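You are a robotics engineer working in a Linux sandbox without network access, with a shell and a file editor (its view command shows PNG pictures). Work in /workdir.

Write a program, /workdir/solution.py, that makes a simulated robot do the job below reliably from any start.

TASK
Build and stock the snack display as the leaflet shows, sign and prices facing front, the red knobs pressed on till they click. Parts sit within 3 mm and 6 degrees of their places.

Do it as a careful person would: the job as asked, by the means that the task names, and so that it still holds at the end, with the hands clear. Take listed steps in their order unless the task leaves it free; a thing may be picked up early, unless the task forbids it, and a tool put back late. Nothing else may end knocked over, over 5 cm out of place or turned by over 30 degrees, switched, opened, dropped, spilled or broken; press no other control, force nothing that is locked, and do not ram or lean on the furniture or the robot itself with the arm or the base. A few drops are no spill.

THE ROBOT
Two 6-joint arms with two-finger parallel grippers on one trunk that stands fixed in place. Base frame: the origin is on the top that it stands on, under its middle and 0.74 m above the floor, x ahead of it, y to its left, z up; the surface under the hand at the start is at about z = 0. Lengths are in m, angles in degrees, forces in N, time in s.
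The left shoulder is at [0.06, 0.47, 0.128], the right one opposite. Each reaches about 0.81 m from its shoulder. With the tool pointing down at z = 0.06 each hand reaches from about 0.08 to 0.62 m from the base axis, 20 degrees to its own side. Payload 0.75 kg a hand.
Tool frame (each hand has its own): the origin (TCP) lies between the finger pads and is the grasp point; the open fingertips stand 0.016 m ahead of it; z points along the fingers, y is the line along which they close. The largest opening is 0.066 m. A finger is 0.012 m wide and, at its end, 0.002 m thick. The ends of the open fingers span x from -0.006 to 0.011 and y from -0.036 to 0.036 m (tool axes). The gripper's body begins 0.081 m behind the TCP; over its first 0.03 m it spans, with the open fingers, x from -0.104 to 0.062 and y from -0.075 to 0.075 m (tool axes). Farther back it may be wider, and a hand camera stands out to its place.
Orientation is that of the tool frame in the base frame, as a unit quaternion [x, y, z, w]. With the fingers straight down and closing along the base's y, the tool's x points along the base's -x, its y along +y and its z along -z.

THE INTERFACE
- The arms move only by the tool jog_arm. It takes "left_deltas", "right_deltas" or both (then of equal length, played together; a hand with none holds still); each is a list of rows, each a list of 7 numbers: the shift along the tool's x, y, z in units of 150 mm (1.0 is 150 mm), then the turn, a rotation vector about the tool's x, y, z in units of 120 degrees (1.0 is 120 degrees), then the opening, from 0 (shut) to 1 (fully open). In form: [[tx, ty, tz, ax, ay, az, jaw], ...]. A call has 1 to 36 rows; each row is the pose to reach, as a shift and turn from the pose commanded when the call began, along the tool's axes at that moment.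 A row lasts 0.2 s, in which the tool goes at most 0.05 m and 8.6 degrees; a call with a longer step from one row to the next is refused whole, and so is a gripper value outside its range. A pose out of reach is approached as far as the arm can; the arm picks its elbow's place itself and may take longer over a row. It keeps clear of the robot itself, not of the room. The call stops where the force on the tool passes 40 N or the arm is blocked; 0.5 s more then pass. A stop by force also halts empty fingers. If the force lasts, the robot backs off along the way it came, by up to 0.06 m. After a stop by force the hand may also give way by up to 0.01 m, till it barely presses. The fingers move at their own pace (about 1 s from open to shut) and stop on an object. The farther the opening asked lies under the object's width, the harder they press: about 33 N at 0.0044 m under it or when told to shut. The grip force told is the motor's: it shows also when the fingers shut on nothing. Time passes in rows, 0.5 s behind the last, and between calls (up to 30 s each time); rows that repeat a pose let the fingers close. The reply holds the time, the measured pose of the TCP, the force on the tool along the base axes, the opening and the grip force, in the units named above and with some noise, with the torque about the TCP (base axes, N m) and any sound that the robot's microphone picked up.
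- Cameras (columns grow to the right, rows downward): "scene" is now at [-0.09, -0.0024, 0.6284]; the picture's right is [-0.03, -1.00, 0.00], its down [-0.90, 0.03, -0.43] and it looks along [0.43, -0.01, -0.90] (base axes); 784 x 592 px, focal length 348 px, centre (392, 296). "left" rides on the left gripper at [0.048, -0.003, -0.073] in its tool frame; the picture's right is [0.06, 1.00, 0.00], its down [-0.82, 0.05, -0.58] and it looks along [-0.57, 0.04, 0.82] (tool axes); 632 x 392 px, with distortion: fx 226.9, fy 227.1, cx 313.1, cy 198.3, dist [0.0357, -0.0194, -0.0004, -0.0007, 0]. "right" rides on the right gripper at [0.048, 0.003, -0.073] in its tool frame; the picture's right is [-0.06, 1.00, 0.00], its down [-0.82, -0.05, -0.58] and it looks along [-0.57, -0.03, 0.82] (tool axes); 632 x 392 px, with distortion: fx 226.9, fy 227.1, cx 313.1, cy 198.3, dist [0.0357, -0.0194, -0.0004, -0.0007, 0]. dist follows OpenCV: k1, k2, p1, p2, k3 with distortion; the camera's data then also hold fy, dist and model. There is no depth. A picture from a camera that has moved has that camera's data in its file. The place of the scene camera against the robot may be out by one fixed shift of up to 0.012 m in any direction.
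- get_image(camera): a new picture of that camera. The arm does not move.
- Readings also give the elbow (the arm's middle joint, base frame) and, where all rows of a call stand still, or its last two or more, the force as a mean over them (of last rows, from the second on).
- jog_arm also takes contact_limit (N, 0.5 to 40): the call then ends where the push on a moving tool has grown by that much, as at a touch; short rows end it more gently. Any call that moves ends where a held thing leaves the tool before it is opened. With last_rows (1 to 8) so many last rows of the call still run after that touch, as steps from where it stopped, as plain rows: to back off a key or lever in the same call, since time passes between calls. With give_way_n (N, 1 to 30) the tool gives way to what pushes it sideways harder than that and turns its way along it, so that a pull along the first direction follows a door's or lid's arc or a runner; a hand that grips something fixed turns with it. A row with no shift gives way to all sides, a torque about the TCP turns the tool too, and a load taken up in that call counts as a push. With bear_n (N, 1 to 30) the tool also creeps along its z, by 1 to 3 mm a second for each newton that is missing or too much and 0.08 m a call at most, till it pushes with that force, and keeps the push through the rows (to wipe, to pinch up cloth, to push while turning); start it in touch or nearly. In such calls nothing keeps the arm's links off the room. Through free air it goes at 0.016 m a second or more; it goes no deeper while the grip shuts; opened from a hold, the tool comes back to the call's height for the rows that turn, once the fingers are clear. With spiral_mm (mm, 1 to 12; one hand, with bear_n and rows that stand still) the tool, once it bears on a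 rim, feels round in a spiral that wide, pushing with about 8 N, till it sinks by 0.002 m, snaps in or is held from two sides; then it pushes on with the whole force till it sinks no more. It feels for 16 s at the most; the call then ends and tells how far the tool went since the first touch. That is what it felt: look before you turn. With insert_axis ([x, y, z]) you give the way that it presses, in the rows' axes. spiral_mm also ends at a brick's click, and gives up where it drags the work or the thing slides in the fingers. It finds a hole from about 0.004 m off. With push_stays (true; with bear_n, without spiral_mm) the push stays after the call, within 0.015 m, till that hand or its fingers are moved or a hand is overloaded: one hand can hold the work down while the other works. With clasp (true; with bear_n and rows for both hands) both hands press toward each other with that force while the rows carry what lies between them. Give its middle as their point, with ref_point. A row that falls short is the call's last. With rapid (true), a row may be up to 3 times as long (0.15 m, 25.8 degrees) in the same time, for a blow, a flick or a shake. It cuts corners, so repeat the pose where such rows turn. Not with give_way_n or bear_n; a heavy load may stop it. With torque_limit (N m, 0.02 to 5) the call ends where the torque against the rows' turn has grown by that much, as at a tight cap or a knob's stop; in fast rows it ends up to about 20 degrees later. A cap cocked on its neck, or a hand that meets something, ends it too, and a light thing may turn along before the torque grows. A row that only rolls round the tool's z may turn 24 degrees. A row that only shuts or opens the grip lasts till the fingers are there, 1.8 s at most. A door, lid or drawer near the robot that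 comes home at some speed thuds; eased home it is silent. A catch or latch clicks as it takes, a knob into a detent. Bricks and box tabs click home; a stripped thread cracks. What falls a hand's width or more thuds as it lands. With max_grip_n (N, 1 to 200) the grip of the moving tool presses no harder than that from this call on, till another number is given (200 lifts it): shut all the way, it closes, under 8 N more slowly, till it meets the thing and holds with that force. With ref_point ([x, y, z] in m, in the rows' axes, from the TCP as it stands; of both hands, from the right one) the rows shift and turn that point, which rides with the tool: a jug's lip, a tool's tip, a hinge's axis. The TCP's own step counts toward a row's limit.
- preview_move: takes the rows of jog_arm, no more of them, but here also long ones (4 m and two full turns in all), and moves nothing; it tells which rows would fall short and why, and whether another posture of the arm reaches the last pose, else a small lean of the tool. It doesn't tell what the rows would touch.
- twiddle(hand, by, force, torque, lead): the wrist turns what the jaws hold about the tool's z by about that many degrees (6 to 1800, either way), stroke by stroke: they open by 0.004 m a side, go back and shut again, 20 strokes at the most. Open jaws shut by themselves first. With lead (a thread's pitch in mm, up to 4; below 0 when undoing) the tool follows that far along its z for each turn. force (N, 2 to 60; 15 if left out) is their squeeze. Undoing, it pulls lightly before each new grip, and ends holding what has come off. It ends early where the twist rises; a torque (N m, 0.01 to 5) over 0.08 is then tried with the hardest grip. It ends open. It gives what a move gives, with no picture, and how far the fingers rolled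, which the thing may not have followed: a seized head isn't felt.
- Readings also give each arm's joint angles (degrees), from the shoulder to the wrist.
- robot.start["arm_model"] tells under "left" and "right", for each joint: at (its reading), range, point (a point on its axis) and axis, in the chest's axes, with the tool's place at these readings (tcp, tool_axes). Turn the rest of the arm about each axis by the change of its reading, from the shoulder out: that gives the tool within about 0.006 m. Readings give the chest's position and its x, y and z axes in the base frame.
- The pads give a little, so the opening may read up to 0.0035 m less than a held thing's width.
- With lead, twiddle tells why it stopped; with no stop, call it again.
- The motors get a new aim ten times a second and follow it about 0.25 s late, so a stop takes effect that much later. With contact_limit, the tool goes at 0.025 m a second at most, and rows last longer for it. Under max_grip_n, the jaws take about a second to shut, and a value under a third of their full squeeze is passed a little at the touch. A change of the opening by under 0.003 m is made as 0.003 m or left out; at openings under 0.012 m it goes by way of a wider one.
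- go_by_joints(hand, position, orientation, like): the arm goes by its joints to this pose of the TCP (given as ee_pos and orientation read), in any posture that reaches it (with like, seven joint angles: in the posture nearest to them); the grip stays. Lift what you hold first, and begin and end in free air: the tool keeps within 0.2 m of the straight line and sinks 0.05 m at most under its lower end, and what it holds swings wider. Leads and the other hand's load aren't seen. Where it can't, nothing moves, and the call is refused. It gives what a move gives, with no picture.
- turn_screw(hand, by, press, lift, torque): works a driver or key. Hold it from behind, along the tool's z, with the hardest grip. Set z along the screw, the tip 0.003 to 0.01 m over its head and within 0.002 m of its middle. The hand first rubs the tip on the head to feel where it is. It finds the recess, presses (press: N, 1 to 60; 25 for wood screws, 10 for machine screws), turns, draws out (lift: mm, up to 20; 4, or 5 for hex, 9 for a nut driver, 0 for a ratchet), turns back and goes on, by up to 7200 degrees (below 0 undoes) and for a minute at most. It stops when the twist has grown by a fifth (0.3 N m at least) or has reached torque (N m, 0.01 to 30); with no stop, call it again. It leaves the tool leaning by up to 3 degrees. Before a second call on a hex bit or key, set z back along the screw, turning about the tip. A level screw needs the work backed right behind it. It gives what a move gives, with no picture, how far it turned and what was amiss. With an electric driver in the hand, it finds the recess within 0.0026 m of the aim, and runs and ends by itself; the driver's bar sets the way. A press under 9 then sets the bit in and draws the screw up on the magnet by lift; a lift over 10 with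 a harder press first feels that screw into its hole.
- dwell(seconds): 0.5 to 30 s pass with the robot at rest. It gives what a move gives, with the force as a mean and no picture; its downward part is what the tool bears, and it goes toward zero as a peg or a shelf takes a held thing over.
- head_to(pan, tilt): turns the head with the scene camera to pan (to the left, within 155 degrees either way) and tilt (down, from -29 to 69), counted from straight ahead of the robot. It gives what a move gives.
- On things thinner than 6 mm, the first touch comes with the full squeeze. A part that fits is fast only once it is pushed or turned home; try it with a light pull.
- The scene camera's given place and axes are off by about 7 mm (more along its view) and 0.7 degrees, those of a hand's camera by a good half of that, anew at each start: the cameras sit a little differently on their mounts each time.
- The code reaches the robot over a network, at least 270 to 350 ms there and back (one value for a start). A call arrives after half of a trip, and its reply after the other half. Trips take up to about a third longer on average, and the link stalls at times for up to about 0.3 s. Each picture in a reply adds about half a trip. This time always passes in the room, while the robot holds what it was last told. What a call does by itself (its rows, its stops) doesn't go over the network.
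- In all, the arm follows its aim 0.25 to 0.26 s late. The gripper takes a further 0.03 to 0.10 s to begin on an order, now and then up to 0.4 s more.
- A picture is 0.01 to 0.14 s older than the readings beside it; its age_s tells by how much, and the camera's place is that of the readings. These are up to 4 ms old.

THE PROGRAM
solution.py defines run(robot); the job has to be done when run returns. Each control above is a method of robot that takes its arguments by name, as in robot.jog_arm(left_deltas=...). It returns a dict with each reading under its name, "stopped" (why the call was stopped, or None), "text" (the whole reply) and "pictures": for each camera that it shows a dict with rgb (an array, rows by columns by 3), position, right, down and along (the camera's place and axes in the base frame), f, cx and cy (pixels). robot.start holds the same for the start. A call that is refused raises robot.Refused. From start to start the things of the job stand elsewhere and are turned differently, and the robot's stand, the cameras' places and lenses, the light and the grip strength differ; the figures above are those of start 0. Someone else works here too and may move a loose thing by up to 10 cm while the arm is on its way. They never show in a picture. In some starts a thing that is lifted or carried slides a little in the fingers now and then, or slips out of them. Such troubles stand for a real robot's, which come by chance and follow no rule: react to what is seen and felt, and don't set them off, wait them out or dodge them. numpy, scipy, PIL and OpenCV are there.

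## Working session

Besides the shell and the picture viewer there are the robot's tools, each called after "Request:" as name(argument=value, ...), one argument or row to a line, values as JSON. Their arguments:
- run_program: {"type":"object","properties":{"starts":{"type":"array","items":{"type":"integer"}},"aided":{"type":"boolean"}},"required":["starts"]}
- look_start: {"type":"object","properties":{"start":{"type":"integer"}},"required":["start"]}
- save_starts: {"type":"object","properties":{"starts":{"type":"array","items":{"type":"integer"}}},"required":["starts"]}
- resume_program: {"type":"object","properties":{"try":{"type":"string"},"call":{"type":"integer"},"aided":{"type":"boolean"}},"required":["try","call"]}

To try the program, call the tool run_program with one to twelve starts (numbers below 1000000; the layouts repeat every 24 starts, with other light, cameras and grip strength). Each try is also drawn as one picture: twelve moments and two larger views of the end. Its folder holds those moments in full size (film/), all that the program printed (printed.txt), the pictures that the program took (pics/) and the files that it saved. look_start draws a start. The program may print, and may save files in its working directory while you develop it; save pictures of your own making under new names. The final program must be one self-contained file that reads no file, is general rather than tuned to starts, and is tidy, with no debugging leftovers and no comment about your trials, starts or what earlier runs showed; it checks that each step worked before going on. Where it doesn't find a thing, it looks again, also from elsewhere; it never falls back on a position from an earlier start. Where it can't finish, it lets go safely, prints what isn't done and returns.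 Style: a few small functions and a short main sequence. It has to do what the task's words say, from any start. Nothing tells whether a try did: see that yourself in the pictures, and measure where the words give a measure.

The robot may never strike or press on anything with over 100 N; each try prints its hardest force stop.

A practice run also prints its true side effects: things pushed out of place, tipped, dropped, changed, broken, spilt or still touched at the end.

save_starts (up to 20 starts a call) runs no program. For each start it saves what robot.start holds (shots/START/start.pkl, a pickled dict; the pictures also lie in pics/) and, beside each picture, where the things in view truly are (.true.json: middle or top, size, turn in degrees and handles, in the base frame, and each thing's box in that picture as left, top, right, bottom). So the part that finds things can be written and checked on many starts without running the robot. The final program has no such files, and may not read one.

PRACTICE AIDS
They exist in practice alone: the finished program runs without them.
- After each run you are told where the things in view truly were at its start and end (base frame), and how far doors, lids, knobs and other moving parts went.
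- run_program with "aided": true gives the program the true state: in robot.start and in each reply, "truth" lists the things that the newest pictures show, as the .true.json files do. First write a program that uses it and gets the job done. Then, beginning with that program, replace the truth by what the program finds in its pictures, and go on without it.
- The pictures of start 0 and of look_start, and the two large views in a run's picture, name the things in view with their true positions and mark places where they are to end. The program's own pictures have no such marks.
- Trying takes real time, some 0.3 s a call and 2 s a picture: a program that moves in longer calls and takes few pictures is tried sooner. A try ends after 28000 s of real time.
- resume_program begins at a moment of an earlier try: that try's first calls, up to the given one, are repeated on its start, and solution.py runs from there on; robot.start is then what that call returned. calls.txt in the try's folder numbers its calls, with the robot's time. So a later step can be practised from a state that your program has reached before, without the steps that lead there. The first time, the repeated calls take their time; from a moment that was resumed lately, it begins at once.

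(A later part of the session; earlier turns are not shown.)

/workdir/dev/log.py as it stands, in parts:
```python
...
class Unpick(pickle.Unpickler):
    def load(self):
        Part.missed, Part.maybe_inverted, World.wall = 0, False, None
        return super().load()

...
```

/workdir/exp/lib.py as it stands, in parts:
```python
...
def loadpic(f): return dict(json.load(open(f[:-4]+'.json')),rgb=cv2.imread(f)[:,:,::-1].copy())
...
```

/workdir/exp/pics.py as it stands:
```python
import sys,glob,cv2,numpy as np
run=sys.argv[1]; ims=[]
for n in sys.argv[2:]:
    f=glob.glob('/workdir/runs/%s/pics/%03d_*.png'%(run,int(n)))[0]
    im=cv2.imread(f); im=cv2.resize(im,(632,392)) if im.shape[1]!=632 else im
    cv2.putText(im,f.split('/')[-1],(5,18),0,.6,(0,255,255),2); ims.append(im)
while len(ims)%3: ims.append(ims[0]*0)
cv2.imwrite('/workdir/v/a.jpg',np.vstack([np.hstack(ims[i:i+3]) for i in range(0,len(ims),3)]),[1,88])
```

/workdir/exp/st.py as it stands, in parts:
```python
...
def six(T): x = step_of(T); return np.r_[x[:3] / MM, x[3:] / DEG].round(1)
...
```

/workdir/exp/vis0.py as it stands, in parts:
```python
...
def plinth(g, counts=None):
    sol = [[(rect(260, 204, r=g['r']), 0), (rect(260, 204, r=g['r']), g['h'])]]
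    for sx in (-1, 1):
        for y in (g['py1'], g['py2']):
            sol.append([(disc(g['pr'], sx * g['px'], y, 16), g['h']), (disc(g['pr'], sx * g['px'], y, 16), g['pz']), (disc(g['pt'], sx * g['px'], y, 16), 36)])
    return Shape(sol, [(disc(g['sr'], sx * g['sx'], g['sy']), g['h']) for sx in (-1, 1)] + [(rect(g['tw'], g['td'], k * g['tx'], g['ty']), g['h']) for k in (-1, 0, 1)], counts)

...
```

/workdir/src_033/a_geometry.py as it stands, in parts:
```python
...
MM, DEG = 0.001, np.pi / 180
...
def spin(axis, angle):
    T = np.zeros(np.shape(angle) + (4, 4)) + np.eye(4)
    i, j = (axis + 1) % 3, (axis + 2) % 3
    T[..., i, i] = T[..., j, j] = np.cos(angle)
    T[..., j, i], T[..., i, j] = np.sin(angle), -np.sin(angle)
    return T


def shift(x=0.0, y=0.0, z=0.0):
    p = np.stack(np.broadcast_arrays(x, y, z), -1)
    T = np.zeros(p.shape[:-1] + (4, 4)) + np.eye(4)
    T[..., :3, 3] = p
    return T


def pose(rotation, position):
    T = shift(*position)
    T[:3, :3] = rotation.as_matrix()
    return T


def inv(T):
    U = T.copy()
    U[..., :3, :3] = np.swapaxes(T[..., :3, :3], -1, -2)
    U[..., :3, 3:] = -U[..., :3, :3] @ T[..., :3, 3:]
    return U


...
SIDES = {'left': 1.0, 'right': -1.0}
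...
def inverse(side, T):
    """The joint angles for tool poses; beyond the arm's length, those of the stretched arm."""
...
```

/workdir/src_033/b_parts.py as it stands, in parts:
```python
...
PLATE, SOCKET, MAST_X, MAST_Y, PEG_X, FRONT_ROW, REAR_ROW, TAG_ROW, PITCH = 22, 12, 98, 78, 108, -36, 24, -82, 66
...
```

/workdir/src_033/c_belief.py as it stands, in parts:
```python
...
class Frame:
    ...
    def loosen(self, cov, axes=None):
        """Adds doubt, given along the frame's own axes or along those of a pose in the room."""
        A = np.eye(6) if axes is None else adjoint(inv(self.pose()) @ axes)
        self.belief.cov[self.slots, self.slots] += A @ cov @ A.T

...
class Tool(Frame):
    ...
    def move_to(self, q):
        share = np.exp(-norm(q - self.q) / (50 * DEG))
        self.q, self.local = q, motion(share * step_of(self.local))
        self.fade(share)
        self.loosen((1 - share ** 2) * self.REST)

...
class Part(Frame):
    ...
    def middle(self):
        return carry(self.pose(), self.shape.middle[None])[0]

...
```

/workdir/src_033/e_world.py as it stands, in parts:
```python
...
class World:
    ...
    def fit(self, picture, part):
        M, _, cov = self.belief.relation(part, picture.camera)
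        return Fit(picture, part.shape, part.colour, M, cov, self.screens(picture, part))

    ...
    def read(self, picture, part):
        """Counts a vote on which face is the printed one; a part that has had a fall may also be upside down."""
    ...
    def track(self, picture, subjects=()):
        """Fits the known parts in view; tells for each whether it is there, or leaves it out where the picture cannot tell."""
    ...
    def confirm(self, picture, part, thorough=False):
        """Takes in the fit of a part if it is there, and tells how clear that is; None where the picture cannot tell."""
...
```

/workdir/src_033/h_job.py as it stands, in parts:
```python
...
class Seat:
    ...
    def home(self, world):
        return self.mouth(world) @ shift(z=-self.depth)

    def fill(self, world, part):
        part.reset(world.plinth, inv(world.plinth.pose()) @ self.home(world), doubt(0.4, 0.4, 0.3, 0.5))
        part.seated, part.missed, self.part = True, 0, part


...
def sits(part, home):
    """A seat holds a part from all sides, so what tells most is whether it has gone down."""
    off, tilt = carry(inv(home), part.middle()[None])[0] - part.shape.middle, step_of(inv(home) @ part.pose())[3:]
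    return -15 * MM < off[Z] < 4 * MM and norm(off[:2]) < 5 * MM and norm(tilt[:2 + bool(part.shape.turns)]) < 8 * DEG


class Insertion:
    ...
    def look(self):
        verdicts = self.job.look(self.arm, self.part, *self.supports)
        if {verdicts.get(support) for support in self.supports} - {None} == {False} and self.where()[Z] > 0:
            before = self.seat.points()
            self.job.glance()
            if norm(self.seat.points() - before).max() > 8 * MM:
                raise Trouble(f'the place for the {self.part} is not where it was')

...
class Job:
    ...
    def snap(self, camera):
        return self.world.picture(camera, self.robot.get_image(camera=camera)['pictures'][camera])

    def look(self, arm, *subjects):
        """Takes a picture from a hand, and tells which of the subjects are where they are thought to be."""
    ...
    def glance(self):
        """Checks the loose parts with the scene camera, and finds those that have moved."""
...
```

View /workdir/v/a.jpg

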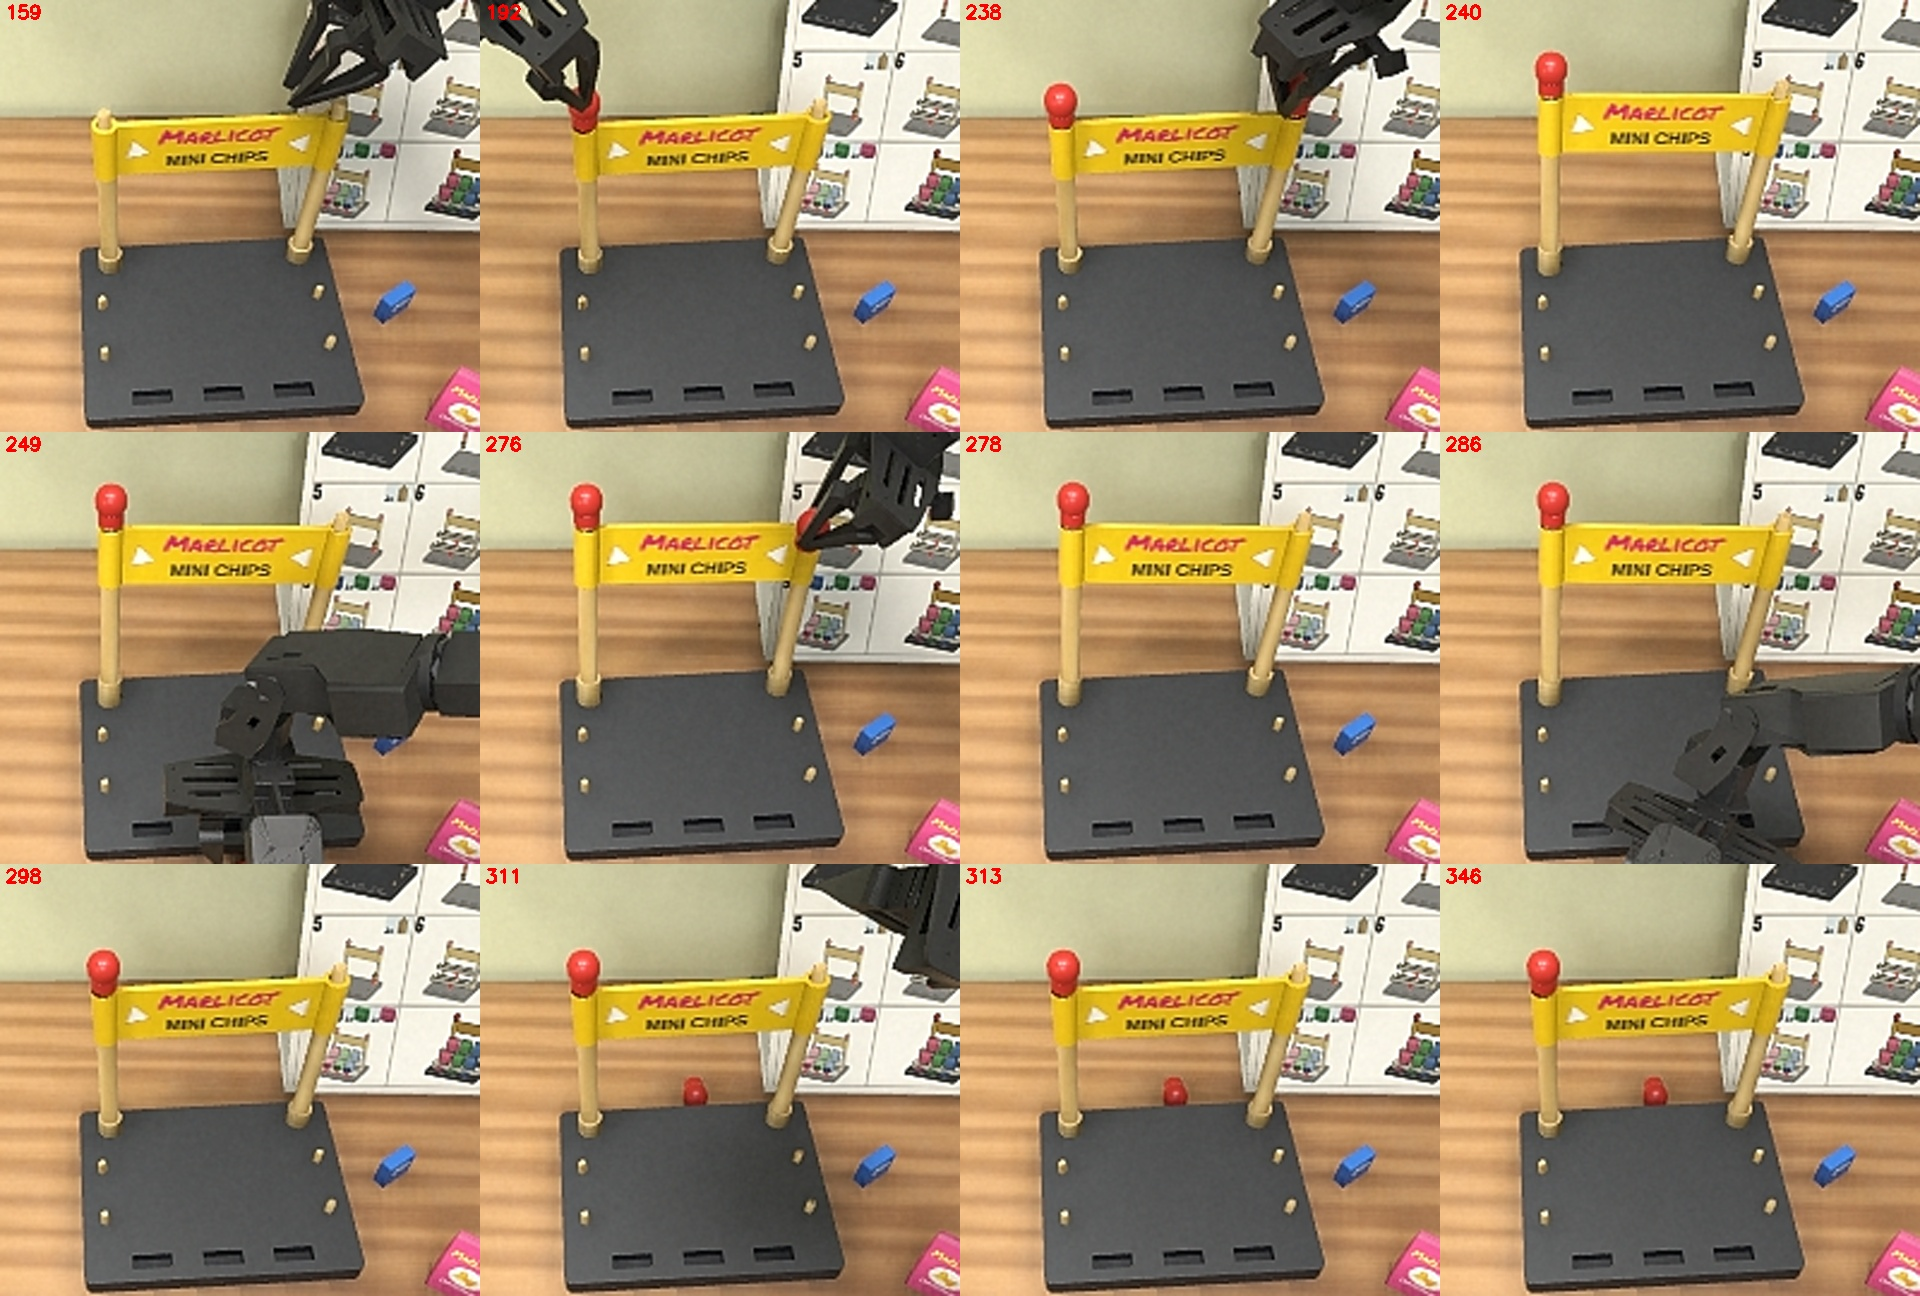

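```bash
cd /workdir && for r in 028 030 032; do grep -h "pressed" runs/${r}_start*/log.txt | awk '{print $NF}' | sort -n | uniq -c | tr '\n' ' '; echo; done; grep -h -B6 -A3 "pressed 26" runs/03[02]_start*/log.txt | cut -c1-190 | head -60
export OMP_NUM_THREADS=1; python - <<'P'
import re,glob
# consecutive NO verdicts of bearers during insertions
for f in sorted(glob.glob('/workdir/runs/028_start*/log.txt')+glob.glob('/workdir/runs/03[02]_start*/log.txt')):
    seat=None; ins=False; cnt={}
    for l in open(f):
        if '=====' in l: seat=l.split('=====')[1].strip(); ins=False
        if ' insert ' in l: ins=True; cnt={}
        if 'leave;' in l or 'TROUBLE' in l: ins=False
        if ins and ' look ' in l and not any(k in seat for k in ('mast','tag','lower shelf','riser')):
            seen={}
            for name,v,e,p,n in re.findall(r'(\w+):(ok|NO)W*\(e([\d.]+) p(-?[\d.]+) s\d+ n(\d+)',l):
                if name in ('mast','riser','shelf') and not (name=='shelf' and 'shelf' in seat):
                    if v=='NO' and float(e)+float(p)/2<.5: print(f.split('/')[3],seat,l[:12],name,e,p,n)
P
```

```text
     21 1      21 14      14 20 
     24 1      24 14      17 20 
     24 1      24 14      15 20 
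028_start67 header  167  389.3  mast 0.06 0.00 69
028_start67 header  220  487.2  mast 0.28 0.05 86
032_start95 header  112  263.2  mast 0.39 0.12 55
```

```bash
cd /workdir && sed -n 345,470p src/f_plan.py; cat exp/lg.sh; exp/lg.sh 028_start67 "header" 60 170
```

```text
    grid = free_table(world, 0.01)
    grid = grid[(grid[:, X] > 0.05) & (grid[:, X] < 0.6) & (abs(grid[:, Y]) < 0.44)]
    grid = grid[np.argsort(abs(grid[:, Y]) - RANDOM.gumbel(0, 0.1, len(grid)))[:4 * count]]
    spots = shift(*grid.T) @ spin(Z, RANDOM.uniform(0, 2 * np.pi, len(grid))) @ rest
    foot = part.shape.outline[carry(rest, part.shape.outline)[:, Z] < 12 * MM][::2]
    return spots[np.min([room.gaps(carry(spots, foot)) for room in rooms], (0, 2)) > 15 * MM][:count]


def viewpoints(world, side, target, count, sides=()):
    """Easy, free poses of the hand, well apart, from which its camera sees a point ahead of the fingers, from one of the given sides."""
    turns = spin(Z, RANDOM.uniform(0, 2 * np.pi, 600)) @ spin(Y, np.pi + RANDOM.uniform(-50, 40, 600) * DEG)
    T = shift(*target) @ turns @ shift(x=-0.005, z=-RANDOM.uniform(0.045, 0.175, 600) - world.floor())
    room, q = Room.of(world), inverse(side, T)
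    T, q = T[strain(q) < 0.7], q[strain(q) < 0.7]
    clear = np.minimum(*arm_gaps(room, side, q, OPENING, world.floor())) > 45 * MM if len(q) else []
    T, q, chosen = T[clear], q[clear], []
    rays = unit((T @ world.cameras[side].local)[:, :3, 3] - target)
    hidden = room.gaps(target + rays[:, None] * np.arange(0.045, 0.2, 0.008)[:, None]).min(1) < 0 if len(q) else 0
    costs = strain(q) + 0.2 * norm(q - world.tools[side].q) + 3 * norm(T[:, :3, 3] - target) + 2 * (1 + T[:, Z, Z]) + 2 * hidden
    if len(sides):
        costs += 4 * np.maximum(0, 0.65 - (rays @ np.transpose(sides)).max(1))
    for _ in range(min(count, len(q))):
        chosen.append(costs.argmin())
        costs = costs + 3 * np.exp(-norm(q - q[chosen[-1]]) / (45 * DEG))
    return T[chosen]


class Route:
    """Finds a way through the joints' space that keeps the arm and its load clear of everything."""

    def __init__(self, world, side, width, load=None, barred=(), floor=0.0):
        self.side, self.width, self.floor, self.room = side, width, floor, Room.of(world, [load])
        self.offsets = world.tools[side].offsets(world.tools[side].q)
        self.barred, self.margin = np.reshape(barred, (-1, 6)) + self.offsets, 25 * MM
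        self.cargo = carry(load.local, load.shape.outline) if load else None

    def gaps(self, q):
        """For each posture, the least gap to the things in the room, and the height over the floor."""
        middles, radii = arm_balls(self.side, q, self.width)
        middles, radii = middles[:, :LINKS.stop], radii[:LINKS.stop]
        gaps, heights = (self.room.gaps(middles) - radii).min(1), (middles[..., Z] - radii).min(1)
        if self.cargo is not None:
            points = carry(forward(self.side, q), self.cargo)
            gaps = np.minimum(gaps, self.room.gaps(points).min(1))
            heights = np.minimum(heights, points[..., Z].min(1) + min(self.floor, 0.03))
        return np.c_[gaps, heights - self.floor]

    def free(self, a, b):
        q = np.linspace(a, b, 2 + int(abs((b - a) * [1, 1, 0.9, 0.5, 0.5, 0.3]).sum() / (2.2 * DEG)))
        if np.any(norm(q[:, None] - self.barred) < self.berths):
            return False
        for some in (q[len(q) // 2:][:1], *np.array_split(q, 1 + len(q) // 12)):
            tips = forward(self.side, some)[:, :3, 3]
            needed = np.min([gap + 0.25 * norm(tips - end)[:, None] - 0.002 for end, gap in self.ends], 0).clip(None, self.margin)
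            if np.any(self.gaps(some) < needed):
                return False
        return True

    def way_out(self, q):
        """The straight way from a posture till the hand is well clear: upward with a load, else back along the fingers."""
        direction = -forward(self.side, q)[:3, Z] if self.cargo is None else np.eye(3)[Z]
        path = inverse(self.side, shift(*np.outer(np.arange(0, 0.14, 0.01), direction).T) @ forward(self.side, q))
        easy = excess(path[1:] - self.offsets) < max(0, excess(q - self.offsets) + 0.5 * DEG)
        path = path[:np.argmin(np.r_[True, easy & (abs(np.diff(path, axis=0)).max(1) < 12 * DEG), False])]
        gaps = self.gaps(path).clip(None, 0.8 * self.margin)
        marks = gaps[:np.argmax(np.r_[np.any(gaps < gaps[0].clip(None, 4 * MM) - 2 * MM, 1), True])] @ [1, 0.3]
        return list(path[:1 + np.argmax(marks > marks.max() - MM)])

    def detour(self, trees):
        """A random posture near those that the trees have reached, or between them; mostly higher and drawn in."""
        start, goal = (tree[int(len(tree) * RANDOM.random() ** 2)][-1] for tree in trees)
        while True:
            share = RANDOM.choice([0, 1, RANDOM.random()])
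            q = start + share * (goal - start)
            if RANDOM.random() < 0.5:
                q = inverse(self.side, shift(*RANDOM.normal([0, 0.02 * SIDES[self.side], 0.07], 0.05)) @ forward(self.side, q))
            else:
                q = q + RANDOM.normal([0, -14, 0, 0, 0, 0], [10, 12, 15, 15, 15, 15]) * DEG
            if within_limits(q := np.minimum(q - self.offsets, JOINT_HIGH - 0.5 * DEG)):
                return q + self.offsets

    def shorten(self, path):
        for k in range(len(path) - 2, 0, -1):
            if self.free(path[k - 1], path[k + 1]):
                del path[k]
        return path

    def between(self, start, goal):
        """Grows a tree from each end till they meet, with less margin the longer that takes; returns the waypoints after start."""
        self.ends = [(forward(self.side, q)[:3, 3], self.gaps(q[None])[0]) for q in (start, goal)]
        self.berths = (0.8 * np.minimum(norm(self.barred - start), norm(self.barred - goal))).clip(None, 20 * DEG)
        if self.free(start, goal):
            return [goal]
        trees, found = ([[start]], [[goal]]), []
        for attempt in range(1200):
            q, joined, self.margin = self.detour(trees), [], np.interp(attempt, [150, 900], [25 * MM, 9 * MM])
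            for tree in trees:
                nearest = sorted(tree, key=lambda branch: length(branch + [q]) + norm(branch[-1] - q))[:3]
                joined.append(next((branch for branch in nearest if self.free(branch[-1], q)), None))
                tree += [joined[-1] + [q]] if joined[-1] else []
            if all(joined):
                found.append(joined[0] + [q] + joined[1][::-1])
            if len(found) > 2 or (found and attempt > 40):
                return self.shorten(min(found, key=length))[1:]
        raise Trouble(f'the {self.side} arm finds no free way')


def length(path):
    return norm(np.diff(path, axis=0)).sum()
#!/bin/bash
# lg.sh RUN from-pattern [lines]
sed -n "/===== $2/,\$p" /workdir/runs/$1/log.txt | grep -v "vote\|File\|\^\^\|r = f\|approached\|backed" | sed 's/probed //; s/, / /g; s/   */ /g' | cut -c1-${4:-170} | head -${3:-60}
 107 261.6 ===== header
 107 261.6 glance
 108 261.6 look
 109 270.2 pick header [467. 370. 28.] left w6@-35,40 lean30 cost1.4
 110 271.6 grip 20.0 -> 19.9 0.1 tool moved [-0.3 0.1 -0.4]
 112 275.5 look header:ok(e0.86 p0.60 s6 n272 d2.6/0.4)
 114 278.7 look header:ok(e0.85 p0.71 s1 n320 d0.3/0.2)
 117 285.8 grip 0.0 -> 5.0 32.8 tool moved [ 0.4 0.1 -0.1]
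 119 287.9 look header:ok(e0.78 p0.60 s3 n290 d1.4/1.0)
 119 287.9 in hand [ 1. -0.4 -0.4 0.3 1. -0.2]
 119 287.9 insert [ 0. -3.5 7.2 25.5 0. 0. ]
 121 295.8 look plinth:ok(e0.90 p0.91 s1 n293 d1.1/0.3) header:ok(e0.71 p0.47 s4 n289 d1.1/0.6) mast:ok(e0.75 p1.00 s2 n113 d0.4/0.4) mast:unseen
 121 295.8 [14.8 14.7 26.3 29.1 0.7 0.5] F [-0.7 1.0 -1.3] came over
 122 299.9 [1.0 -6.3 14.6 25.6 0.0 -0.3] F [-4.3 4.0 -3.0] lined up False
 124 301.7 look plinth:ok(e0.92 p0.93 s0 n293 d0.2/0.1) header:ok(e0.72 p0.46 s0 n288 d0.2/0.2) mast:ok(e0.69 p0.99 s2 n90 d0.4/0.3) mast:unseen
 124 301.7 [-0.1 -4.8 7.0 25.5 0.1 0.1] F [-4.9 3.8 -2.6] lined up True
 130 310.9 look plinth:ok(e0.90 p0.94 s1 n210 d1.1/0.2) header:okWW(e0.69 p0.55 s0 n294 d2.0/1.1) mast:ok(e0.74 p1.00 s2 n53 d0.6/0.1) mast:unseen
 130 310.9 roll [0.1,-1.9,4.2] [-0.8,-1.1,1.3] [0.3,0.7,-0.8] [0.1,1.0,-2.4] [0.2,0.3,-6.1]
 130 310.9 [-2.6 0.5 -8.8 0.6 -1.4 -0.3] F [-6.7 4.7 -2.8] rolled True
 132 314.3 look plinth:ok(e0.90 p0.92 s0 n222 d0.1/0.1) header:ok(e0.70 p0.53 s11 n294 d2.3/2.7) mast:okW(e0.76 p1.00 s1 n48 d1.4/0.3) mast:unseen
 133 318.8 reply {'stopped': "stopped in row 4 (left hand): the force on the tool changed by as much as was asked; the commanded pose now lies on the row's line as fa
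 134 318.8 look plinth:ok(e0.90 p0.93 s1 n220 d0.8/0.1) header:ok(e0.73 p0.50 s3 n300 d0.3/0.4) mast:okW(e0.70 p1.00 s6 n43 d1.3/1.1) mast:unseen
 134 318.8 [0.3 0.9 -13.0 2.5 -3.9 0.8] F [-4.0 3.0 -0.6] sunk False
 135 324.7 [2.1 -2.9 14.3 25.1 0.1 -0.4] F [-4.3 3.0 -3.5] lined up False
 137 326.6 look plinth:ok(e0.93 p0.95 s2 n313 d1.1/0.2) header:ok(e0.71 p0.54 s0 n298 d0.3/0.1) mast:ok(e0.64 p0.99 s6 n91 d0.7/0.6) mast:unseen
 137 326.6 [-1.3 -3.0 8.0 25.3 -0.2 0.5] F [-4.9 3.8 -3.5] lined up True
 143 335.8 look plinth:ok(e0.90 p0.93 s1 n237 d1.0/0.2) header:ok(e0.67 p0.58 s1 n297 d0.7/0.4) mast:ok(e0.70 p1.00 s0 n39 d0.2/0.1) mast:unseen
 143 335.8 roll [0.3,-1.7,4.3] [0.5,-1.6,-0.5] [0.0,0.4,-2.6] [-0.2,0.5,-6.2] [-0.5,0.9,-9.4]
 143 335.8 [-1.0 1.3 -9.4 -0.1 -0.1 -0.3] F [-7.2 5.9 -4.7] rolled True
 145 338.9 look plinth:ok(e0.91 p0.92 s0 n259 d0.3/0.1) header:ok(e0.69 p0.56 s0 n294 d0.3/0.1) mast:ok(e0.77 p1.00 s1 n34 d0.4/0.1) mast:unseen
 147 343.6 look plinth:ok(e0.92 p0.91 s1 n302 d0.4/0.1) header:ok(e0.76 p0.61 s0 n275 d0.0/0.1) mast:ok(e0.77 p1.00 s1 n33 d0.4/0.1) mast:unseen
 147 343.6 [-0.3 0.8 -71.6 -0.8 0.1 -0.3] F [8.5 -5.0 3.3] sunk True
 147 343.6 leave; in hand [ 3.1 -0.4 1.3 0.4 -3.6 -0.2]
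 148 346.4 grip 22.0 -> 21.9 0.0 tool moved [-0.2 -1.1 -1.7]
 150 348.8 look plinth:ok(e0.90 p0.87 s1 n290 d0.6/0.1) header:ok(e0.76 p0.68 s16 n268 d16.4/6.0) mast:NO(e0.36 p0.42 s6 n58 d1.6/1.1)
 150 348.8 sits [ -0.3 -1.9 -15.9 -3.6 -4.7 -1.4] False
 152 352.5 look plinth:ok(e0.90 p0.87 s0 n218 d0.4/0.0) header:ok(e0.69 p0.65 s13 n226 d9.7/24.1)
 152 352.5 sits [ -6.9 -4.2 -22.5 -0.3 -28.6 -0.7] False
 154 358.7 look plinth:ok(e0.91 p0.95 s0 n82 d0.8/0.1) header:ok(e0.77 p0.72 s5 n291 d13.4/17.2) mast:NO(e0.22 p0.41 s8 n97 d0.8/0.6) mast:NO(e0.09 p0.11 s8 n79 d1.8/0.6)
 154 358.7 sits [-18.3 0.7 -26.7 1.3 -12.1 -0.2] False
 154 358.7 TROUBLE in leave : the header does not sit in its place
 154 358.7 recover
 154 358.7 glance
 155 358.7 look mast:NO(e0.19 p0.26 s0 n84 d0.3/0.1) mast:NO(e0.12 p0.33 s1 n67 d1.0/0.1)
 156 364.8 glance
 157 364.8 look mast:NO(e0.17 p0.25 s0 n84 d0.4/0.1) mast:NO(e0.13 p0.34 s2 n67 d1.4/0.1)
 157 364.8 ===== header
 157 364.8 glance
 158 364.8 look mast:NO(e0.18 p0.26 s0 n84 d0.3/0.1) mast:NO(e0.12 p0.33 s2 n67 d1.2/0.2)
 158 364.8 pick header [482. 88. 154.] left w6@-65,40 lean-30 cost4.4
 159 369.7 grip 20.0 -> 18.9 0.0 tool moved [-0. 0. 0.2]
 161 373.8 look header:okW(e0.73 p0.79 s7 n225 d5.8/0.6) mast:NO(e0.34 p0.34 s38 n102 d2.3/2.0)
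 163 379.7 grip 0.0 -> 5.0 32.5 tool moved [-0.2 -0.1 0. ]
 165 381.8 look header:ok(e0.72 p0.92 s4 n215 d1.7/0.3)
 165 381.8 in hand [-1.3 0.4 2.6 0.1 -0.4 -0. ]
 165 381.8 insert [ 0. -3.5 7.2 25.5 0. 0. ]
 167 389.3 look plinth:ok(e0.91 p0.95 s1 n241 d0.3/0.2) header:ok(e0.70 p0.68 s0 n244 d0.2/0.1) mast:ok(e0.57 p0.99 s2 n84 d0.4/0.2) mast:NO(e0.06 p0.00 s0 n69 d0.1/0.2)
 167 389.3 [-16.1 12.3 26.8 29.4 -0.2 0.5] F [-0.2 -0.4 -1.2] came over
 168 393.6 [-1.9 -5.7 22.5 26.2 -0.4 0.0] F [-4.6 2.9 -3.6] lined up False
 170 395.5 look plinth:ok(e0.91 p0.95 s1 n250 d0.4/0.1) header:ok(e0.69 p0.76 s0 n244 d0.1/0.1) mast:ok(e0.63 p0.99 s1 n78 d0.3/0.2) mast:unseen
```

```bash
cd /workdir && cat exp/lib.py | head -40; cat runs/033_start96/pics/249_scene.json; sed -n 95,166p src/c_belief.py; sed -n 352,412p src/e_world.py
```

```text
import json,glob,pickle,time,sys
for f in sorted(glob.glob('/workdir/src/[a-y]_*.py')): exec(compile(open(f).read(),f,'exec'))
np.set_printoptions(suppress=True,linewidth=200,precision=2)
def kind_of(n):
    k='shelf' if 'shelf' in n else 'knob' if 'knob' in n else [k for k in SHAPES if k in n][0]
    return k,{'plinth':'black','header':'yellow','shelf':'white','mast':'tan','riser':'tan','knob':'red'}.get(k,n.split()[0])
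def readpose(r,h): return pose(Rotation.from_quat(r[h+'_orientation']),r[h+'_ee_pos'])
def loadpic(f): return dict(json.load(open(f[:-4]+'.json')),rgb=cv2.imread(f)[:,:,::-1].copy())
def truth_of(s):
    T={}
    for c in ('scene','left','right'):
        for t in json.load(open(f'/workdir/shots/{s%24}/pics/000_{c}.true.json'))['things']: T[(t['name'],tuple(t['centre']))]=t
    return list(T.values())
def overlay(w,p,parts=None,k=1):
    im=cv2.resize(np.clip(p.rgb[:,:,::-1],0,255).astype('u1'),None,fx=k,fy=k,interpolation=cv2.INTER_CUBIC)
    for a in parts or w.known():
        for u in Outline(p,a.shape,inv(p.camera.pose())@a.pose(),w.screens(p,a)).pixels: cv2.circle(im,tuple(np.round((u+.5)*k-.5).astype(int)),0 if k<3 else 1,(255,255,0) if a.colour!='white' else (255,0,0),-1)
    return im
def looks(run):
    L=json.load(open(f'/workdir/runs/{run}/log.json')); F=[f for f in sorted(glob.glob(f'/workdir/runs/{run}/pics/*.png')) if '/000_' not in f]
    return list(zip([e for e in L if e['kind']=='look'],F))
def world_of(s):
    st=pickle.load(open(f'/workdir/shots/{s}/start.pkl','rb')); return World({h:inverse(h,readpose(st,h)) for h in SIDES},st['pictures']),st
def mount(c): x=step_of(inv(c.nominal)@c.local); return np.r_[x[:3]/MM,x[3:]/DEG].round(1)
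{"position": [-0.0803, -0.0, 0.637], "right": [-0.0001, -1.0, 0.0], "down": [-0.8473, 0.0001, -0.5312], "along": [0.5312, -0.0001, -0.8473], "f": 308.2, "cx": 392.0, "cy": 296.0, "age_s": 0.111}        self.belief.update(rows, information, information @ step_of(inv(T) @ target))


class Tool(Frame):
    """The true pose of a hand: each joint is off by a constant and sags with its load; a small rest changes with posture."""

    REST = doubt(0.6, 0.6, 0.2, 0.2)

    def __init__(self, belief, side, q):
        self.side, self.q, self.faults = side, q, np.zeros(12)
        super().__init__(belief, None, np.eye(4), self.REST)
        self.fault_slots = slice(belief.used, belief.used + 12)
        belief.used += 12
        belief.cov[self.fault_slots, self.fault_slots] = np.diag(np.square(np.r_[1, 1, 1, 1.8, 1.8, 1.8, 0, 0.15, 0.2, 0.5, 0.5, 0] * DEG))

    def influence(self, q):
        frames, motions = links(self.side, q), joint_motions(self.side, q)
        weights = [(6, frames[2]), (6, frames[4]), (5, frames[5] @ shift(z=0.1))]
        load = sum(newtons * np.r_[0, 0, -1, np.cross(T[:3, 3], [0, 0, -1])] @ motions * (np.arange(6) < carriers)
                   for (newtons, T), carriers in zip(weights, (2, 3, 6)))
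        return np.c_[np.eye(6), np.diag(load)]

    def offsets(self, q):
        return self.influence(q) @ self.faults

    def base(self):
        return forward(self.side, self.q + self.offsets(self.q))

    def inherited(self):
        rows = np.zeros((6, Filter.SIZE))
        rows[:, self.fault_slots] = joint_motions(self.side, self.q) @ self.influence(self.q)
        return rows

    def correct(self, errors):
        super().correct(errors)
        self.faults = self.faults + errors[self.fault_slots]

    def move_to(self, q):
        share = np.exp(-norm(q - self.q) / (50 * DEG))
        self.q, self.local = q, motion(share * step_of(self.local))
        self.fade(share)
        self.loosen((1 - share ** 2) * self.REST)

    def reading_for(self, T):
        """The joint readings at which the hand truly stands at T."""
        q = inverse(self.side, T @ inv(self.local))
        return q - self.offsets(q - self.offsets(q))


class Part(Frame):
    def __init__(self, belief, kind, colour):
        super().__init__(belief, None, np.eye(4), np.zeros((6, 6)))
        self.kind, self.colour, self.shape = kind, colour, SHAPES[kind]
        self.known, self.doubted, self.seated, self.print_votes = False, False, False, 0.0
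        self.tried, self.searches, self.missed, self.maybe_inverted = collections.Counter(), 0, 0, False

    def __str__(self):
        return f'{self.colour} {self.kind}' if self.colour in COLUMNS else self.kind

    def middle(self):
        return carry(self.pose(), self.shape.middle[None])[0]

    def hulls(self):
        return [carry(self.pose(), hull) for hull in self.shape.hulls]

    def stand(self, T, cov):
        """Has the part stand free at T, with doubt along the room's axes; nothing is known of its print."""
        self.known, self.seated, self.parent, self.local = True, False, None, T
        self.print_votes, self.maybe_inverted = 0.0, self.doubted and self.kind in PRINTS
        self.reset(None, T, cov, shift(*self.middle()))


        pixels, depths = np.tile(middles[blot], (len(turns), 1)), np.full((len(turns), 1), 0.25)
        for _ in range(4):
            at = np.c_[(pixels - picture.centre) / picture.focal, np.ones(len(turns))] * depths
            misses = (picture.project(corners + at[:, None]) @ compass.T).max(1) - reach
            pixels, depths = pixels - misses @ compass / 8, depths * (1 + misses.mean(1, keepdims=True) / reach.mean())
        poses = picture.camera.pose() @ shift(*at.T) @ turns @ shift(*-shape.middle)
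        costs = abs(misses).mean(1) / reach.mean() + (abs(carry(poses, shape.outline)[..., Z].min(1) - 0.015) - 0.03).clip(0) * 5
        for _ in range(8):
            if costs[k := costs.argmin()] < 0.12:
                yield poses[k]
            costs[(poses[:, :3, Z] @ poses[k, :3, Z] > 0.93) & (abs(poses[:, :3, X] @ poses[k, :3, X]) > 0.93 * bool(shape.turns))] = np.inf


def sightings(world, picture, part):
    """Fits of the part to what is unexplained in a picture, each with a mark; a doubted part may lean on something."""
    evidence, screens = unexplained(world, picture, part), world.screens(picture, part, np.inf)
    C, _, shaky = world.belief.relation(picture.camera, None)
    guesses = [(T, doubt(4, 1, 0.4, 7), 1) for T in resting_poses(world, picture, evidence, part)]
    if part.doubted and picture.camera.parent and part is not world.plinth:
        guesses += [(T, doubt(5, 5, 8, 8), 0.9) for T in leaning_poses(picture, evidence, part.shape)]
    for T, cov, odds in guesses:
        A, B = adjoint(inv(T) @ shift(*carry(T, part.shape.middle[None])[0])), adjoint(inv(T) @ C)
        fit = Fit(picture, part.shape, part.colour, inv(C) @ T, A @ cov @ A.T + B @ shaky @ B.T / 2, screens, 200)
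        if fit.count and fit.outline.outer.any():
            fresh = lookup(evidence, (fit.outline.pixels - 2 * fit.outline.normals)[None])[0][fit.outline.outer].mean()
            yield odds * fit.edges * min(1, 1.5 * fresh) * min(1, 0.4 + fit.shown), fit, odds < 1


def lay_near(world, part, T):
    """The resting pose nearest to T."""
    rest = min((lay(part.shape, R) for R in RESTING[part.kind]), key=lambda R: norm(R[Z, :3] - T[Z, :3]))
    turn, middle = T[:3, :3] @ rest[:3, :3].T, carry(T, part.shape.middle[None])
    height = 0 if part is world.plinth else ground(world, middle)[0]
    return shift(*middle[0, :2], height) @ spin(Z, np.arctan2(turn[Y, X], turn[X, X])) @ rest


def detect(world, picture, part, least=0.45):
    """Looks for a part anywhere on the table, and tells how clear the find is. A part thought to be in the same place is not."""
    found = [entry for entry in sightings(world, picture, part) if entry[0] >= least]
    if not found:
        return 0
    mark, fit, leans = max(found, key=lambda entry: entry[0] + 0.12 * np.log(entry[1].count))
    T = picture.camera.pose() @ fit.pose
    part.stand(T if leans else lay_near(world, part, T), doubt(30, 15, 10, 20) if leans else doubt(30, 0.2, 0.15, 20))
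    world.accept(picture, part, retarget(fit, inv(picture.camera.pose()) @ part.pose()))
    room = Room([(part.pose(), b) for b in part.shape.blocks])
    for other in world.loose():
        if other not in (part, world.plinth) and room.gaps(carry(other.pose(), other.shape.points)).min() < -5 * MM:
            other.known = False
    world.rearranged = True
    return mark


def retarget(fit, M):
    """States a fit's finding relative to another prior pose."""
    fit.pull = fit.pull - fit.information @ (fit.step - step_of(inv(M) @ fit.pose))
    return fit
```

```bash
cd /workdir && export OMP_NUM_THREADS=1 && cat > exp/missed.py <<'P'
exec(open('/workdir/exp/st.py').read())
import sys
for d in sys.argv[1:]:
    out=[]
    for f in sorted(glob.glob(d+'/w*.pkl')):
        w=Unpick(gzip.open(f,'rb')).load()[0]
        held=[str(p) for p in w.parts if p.parent in w.tools.values()]
        m=[(str(p),int(p.missed)) for p in w.parts if p.seated and p.kind in('mast','riser','shelf') and p.missed]
        if m and held and held[0].split()[-1] in ('header','knob','shelf','bag'): out.append((f[-8:-4],held[0],m))
    print(d.split('/')[-1],[o for o in out if max(x[1] for x in o[2])>1][:12], len(out))
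P
nproc; ls -d runs/03[02]_start* runs/028_start* | timeout 550 xargs -P 4 -n 3 python exp/missed.py 2>&1 | cut -c1-420
```

```text
1
028_start63 [] 0
028_start64 [] 0
028_start65 [] 0
028_start66 [] 0
028_start67 [] 0
028_start68 [] 0
028_start69 [] 0
028_start70 [] 0
028_start71 [] 0
028_start60 [] 0
028_start61 [] 0
028_start62 [] 0
030_start72 [] 0
030_start73 [] 0
030_start74 [] 0
030_start75 [] 0
030_start76 [] 0
030_start77 [] 0
030_start78 [] 6
030_start79 [] 0
030_start80 [] 0
030_start81 [] 0
030_start82 [] 0
030_start83 [] 0
032_start84 [] 0
032_start85 [] 0
032_start86 [] 0
032_start87 [] 0
032_start88 [] 0
032_start89 [] 0
032_start90 [] 0
032_start91 [] 0
032_start92 [] 0
032_start93 [] 0
032_start94 [] 0
032_start95 [('0114', 'header', [('mast', 2)]), ('0116', 'header', [('mast', 2)])] 2
```

```bash
cd /workdir && export OMP_NUM_THREADS=1 && cat > exp/lean96.py <<'P'
exec(open('/workdir/exp/st.py').read())
R='/workdir/runs/033_start96/pics/'
class Fake:
    def __init__(s): s.start=dict(pickle.load(open('/workdir/shots/0/start.pkl','rb')),pictures={c:loadpic(R+'000_%s.png'%c) for c in ('scene','left','right')}); s.n=8
    def get_image(s,camera): return dict(pictures={camera:loadpic(R+'%03d_%s.png'%(s.n,camera))})
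def base():
    r=Fake(); j=Job(r); w=j.world
    for s,t in w.tools.items(): t.move_to(inverse(s,shift(0.25,0.45*SIDES[s],0.28)@spin(Y,np.pi)))
    j.glance()
    for n,c in ((11,'right'),(14,'right'),(18,'right'),(24,'left'),(27,'left')):
        r.n=n; j.look(j.arms[c],w.plinth)
    for s,t in w.tools.items(): t.move_to(inverse(s,shift(0.25,0.45*SIDES[s],0.28)@spin(Y,np.pi)))
    for seat in j.seats[:4]: seat.fill(w,next(filter(seat.takes,w.parts))); seat.part.known=True
    r.n=346; w.track(j.snap('scene')); w.track(j.snap('scene'))
    return r,j
if __name__=='__main__':
    r,j=base(); print(j.world.plinth.middle(), six(j.world.plinth.pose()))
    DEV={}
    for extra in (None,(2,2),(3,1.5)):
      for n in (159,192,238,240,249,276,278,286,298,311,346):
        r.n=n; k=copy.deepcopy(j); k.robot=r; w=k.world; p=k.snap('scene'); h=k.sign.part
        e=extra or (0,0)
        h.loosen(np.diag(np.square([0,0,0,4*DEG,e[1]*DEG,e[0]*DEG])), w.plinth.pose() @ shift(y=MAST_Y * MM, z=(PLATE - SOCKET) * MM))
        f=w.fit(p,h); v=w.confirm(p,h)
        print(extra,n,'e%.2f p%.2f s%.0f n%d'%(f.edges,f.paint,f.surprise,f.count),v,six(inv(k.sign.home(w))@h.pose()),sits(h,k.sign.home(w)))
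P
python exp/lean96.py
```

```text
[ 0.35 -0.08  0.02] [347.4 -77.   -1.5  -0.1   0.  -87.6]
None 159 e0.82 p0.99 s0 n109 0.819916840675452 [ 0.3  0.8 -0.2  0.1 -0.   0.2] True
None 192 e0.84 p0.99 s0 n109 0.8469562080911567 [ 0.4  0.5 -0.2  0.3 -0.   0.2] True
None 238 e0.76 p0.96 s0 n107 0.7557950712421729 [-0.   2.9 -0.2 -0.8 -0.   0.2] True
None 240 e0.33 p0.81 s6 n105 False [ 0.2  0.4 -0.2  0.2 -0.   0.2] True
None 249 e0.34 p0.82 s6 n105 False [ 0.2  0.4 -0.2  0.2 -0.   0.2] True
None 276 e0.47 p0.85 s7 n105 0.47672956648506215 [  0.1  26.9  -0.2 -10.6   0.1   0.3] False
None 278 e0.29 p0.76 s7 n105 False [ 0.2  0.4 -0.2  0.2 -0.   0.2] True
None 286 e0.32 p0.78 s6 n105 False [ 0.2  0.4 -0.2  0.2 -0.   0.2] True
None 298 e0.86 p0.99 s0 n110 0.8644436580165461 [ 0.2  0.3 -0.2  0.3 -0.   0.2] True
None 311 e0.86 p0.99 s0 n112 0.8557546022176528 [ 0.2  0.4 -0.2  0.3 -0.   0.2] True
None 346 e0.85 p0.99 s0 n112 0.8536651996788065 [ 0.2  0.3 -0.2  0.3 -0.   0.2] True
(2, 2) 159 e0.83 p0.97 s0 n111 0.8265676792155696 [ 0.7  0.8 -0.2  0.1  0.2  0.4] True
(2, 2) 192 e0.86 p0.98 s0 n112 0.8631237565797986 [ 1.2  0.5 -0.2  0.2  0.4  0.5] True
(2, 2) 238 e0.81 p0.94 s0 n107 0.8036868083103309 [-1.4  2.9 -0.3 -0.8 -0.6 -0.3] True
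(2, 2) 240 e0.73 p0.94 s7 n108 0.7178040167728665 [ 6.9 23.3 -0.2 -9.2  2.7 -0.3] False
(2, 2) 249 e0.79 p0.94 s7 n108 0.7773226676899195 [ 6.8 23.3 -0.2 -9.1  2.7 -0.3] False
(2, 2) 276 e0.65 p0.88 s8 n106 0.6639390836697852 [  1.2  26.3  -0.2 -10.4   0.4  -1.7] False
(2, 2) 278 e0.69 p0.94 s9 n111 0.7100389360417549 [ 7.8 23.7 -0.2 -9.3  3.1 -0.9] False
(2, 2) 286 e0.71 p0.94 s9 n111 0.7287827586648314 [ 7.9 23.8 -0.2 -9.4  3.1 -0.9] False
(2, 2) 298 e0.85 p0.99 s0 n110 0.849328634549974 [ 0.4  0.3 -0.2  0.3  0.1  0.3] True
(2, 2) 311 e0.85 p0.99 s0 n111 0.8485242396808591 [ 0.4  0.4 -0.2  0.3  0.   0.3] True
(2, 2) 346 e0.85 p0.99 s0 n111 0.8351814408769291 [ 0.4  0.4 -0.2  0.3  0.   0.3] True
(3, 1.5) 159 e0.82 p0.97 s0 n110 0.8242889743121546 [ 0.6  0.8 -0.2  0.1  0.1  0.4] True
(3, 1.5) 192 e0.86 p0.98 s0 n113 0.8621131381982938 [ 1.2  0.5 -0.2  0.2  0.4  0.5] True
(3, 1.5) 238 e0.81 p0.94 s0 n107 0.8079701697109452 [-1.4  2.9 -0.3 -0.8 -0.6 -0.4] True
(3, 1.5) 240 e0.74 p0.93 s8 n109 0.7047505943369139 [ 6.6 23.2 -0.2 -9.1  2.6 -0.5] False
(3, 1.5) 249 e0.78 p0.94 s8 n111 0.765204245600996 [ 6.  23.3 -0.2 -9.1  2.4 -1.2] False
(3, 1.5) 276 e0.66 p0.88 s8 n104 0.6573656902452049 [  0.2  26.3  -0.2 -10.4   0.   -2.4] False
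(3, 1.5) 278 e0.70 p0.94 s10 n111 0.6922741583802771 [ 7.7 23.7 -0.2 -9.3  3.  -1.1] False
(3, 1.5) 286 e0.72 p0.94 s10 n111 0.7249293678608257 [ 7.8 23.8 -0.2 -9.4  3.1 -1.1] False
(3, 1.5) 298 e0.86 p0.99 s0 n109 0.8555097525203803 [ 0.4  0.3 -0.2  0.3  0.1  0.3] True
(3, 1.5) 311 e0.85 p0.99 s0 n111 0.847660687233623 [ 0.4  0.4 -0.2  0.3  0.   0.3] True
(3, 1.5) 346 e0.84 p0.99 s0 n111 0.8469839994187838 [ 0.4  0.3 -0.2  0.3  0.   0.3] True
```

```bash
cd /workdir && ls runs/033_start106/pics/*.png | sed 's/.*\///; s/.png//' | head -200 | tail -175 | tr '\n' ' '
```

```text
090_right 092_right 096_right 099_right 1001_right 1007_right 1009_right 1011_right 1014_right 1015_scene 1019_right 101_right 1021_right 1025_right 1027_right 1030_right 1036_right 1038_right 1041_right 1043_scene 1044_scene 1045_scene 104_right 110_right 113_right 116_right 117_scene 123_right 127_right 131_right 134_right 136_right 139_right 145_right 148_right 151_right 156_right 159_right 161_right 164_right 169_right 172_right 174_right 180_right 183_right 185_right 187_right 193_right 196_right 201_right 205_right 210_right 213_right 220_right 222_right 225_right 226_scene 230_left 234_left 237_left 242_left 247_right 252_right 254_right 258_right 264_right 268_right 275_right 278_right 280_right 286_right 289_right 292_right 298_right 301_right 307_right 311_right 313_right 319_right 323_right 330_right 332_right 336_right 338_right 340_right 346_right 348_scene 350_scene 352_right 357_right 358_scene 363_right 365_right 369_right 371_right 375_right 377_right 383_right 385_right 387_right 390_right 391_scene 396_left 398_left 399_scene 402_scene 404_left 405_scene 408_left 410_left 414_left 416_left 419_left 426_left 431_scene 433_scene 435_left 440_left 441_scene 445_left 447_left 451_left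 453_left 456_left 462_left 469_scene 473_left 475_left 479_left 481_left 486_left 491_right 493_right 497_right 499_right 502_right 508_right 514_scene 518_left 520_left 524_left 527_left 530_left 532_left 538_left 541_left 544_left 545_scene 549_left 551_left 555_left 558_left 561_left 563_left 565_left 571_left 573_left 576_left 579_left 580_scene 585_left 587_left 591_left 594_left 597_left 599_left 605_left 607_left 611_left 612_scene 617_left 619_left 624_left 627_left 630_left 
```

```bash
cd /workdir && python exp/pics.py 033_start106 414 416 419 426 431 433 453 456 462
```

```text
(no output)
```

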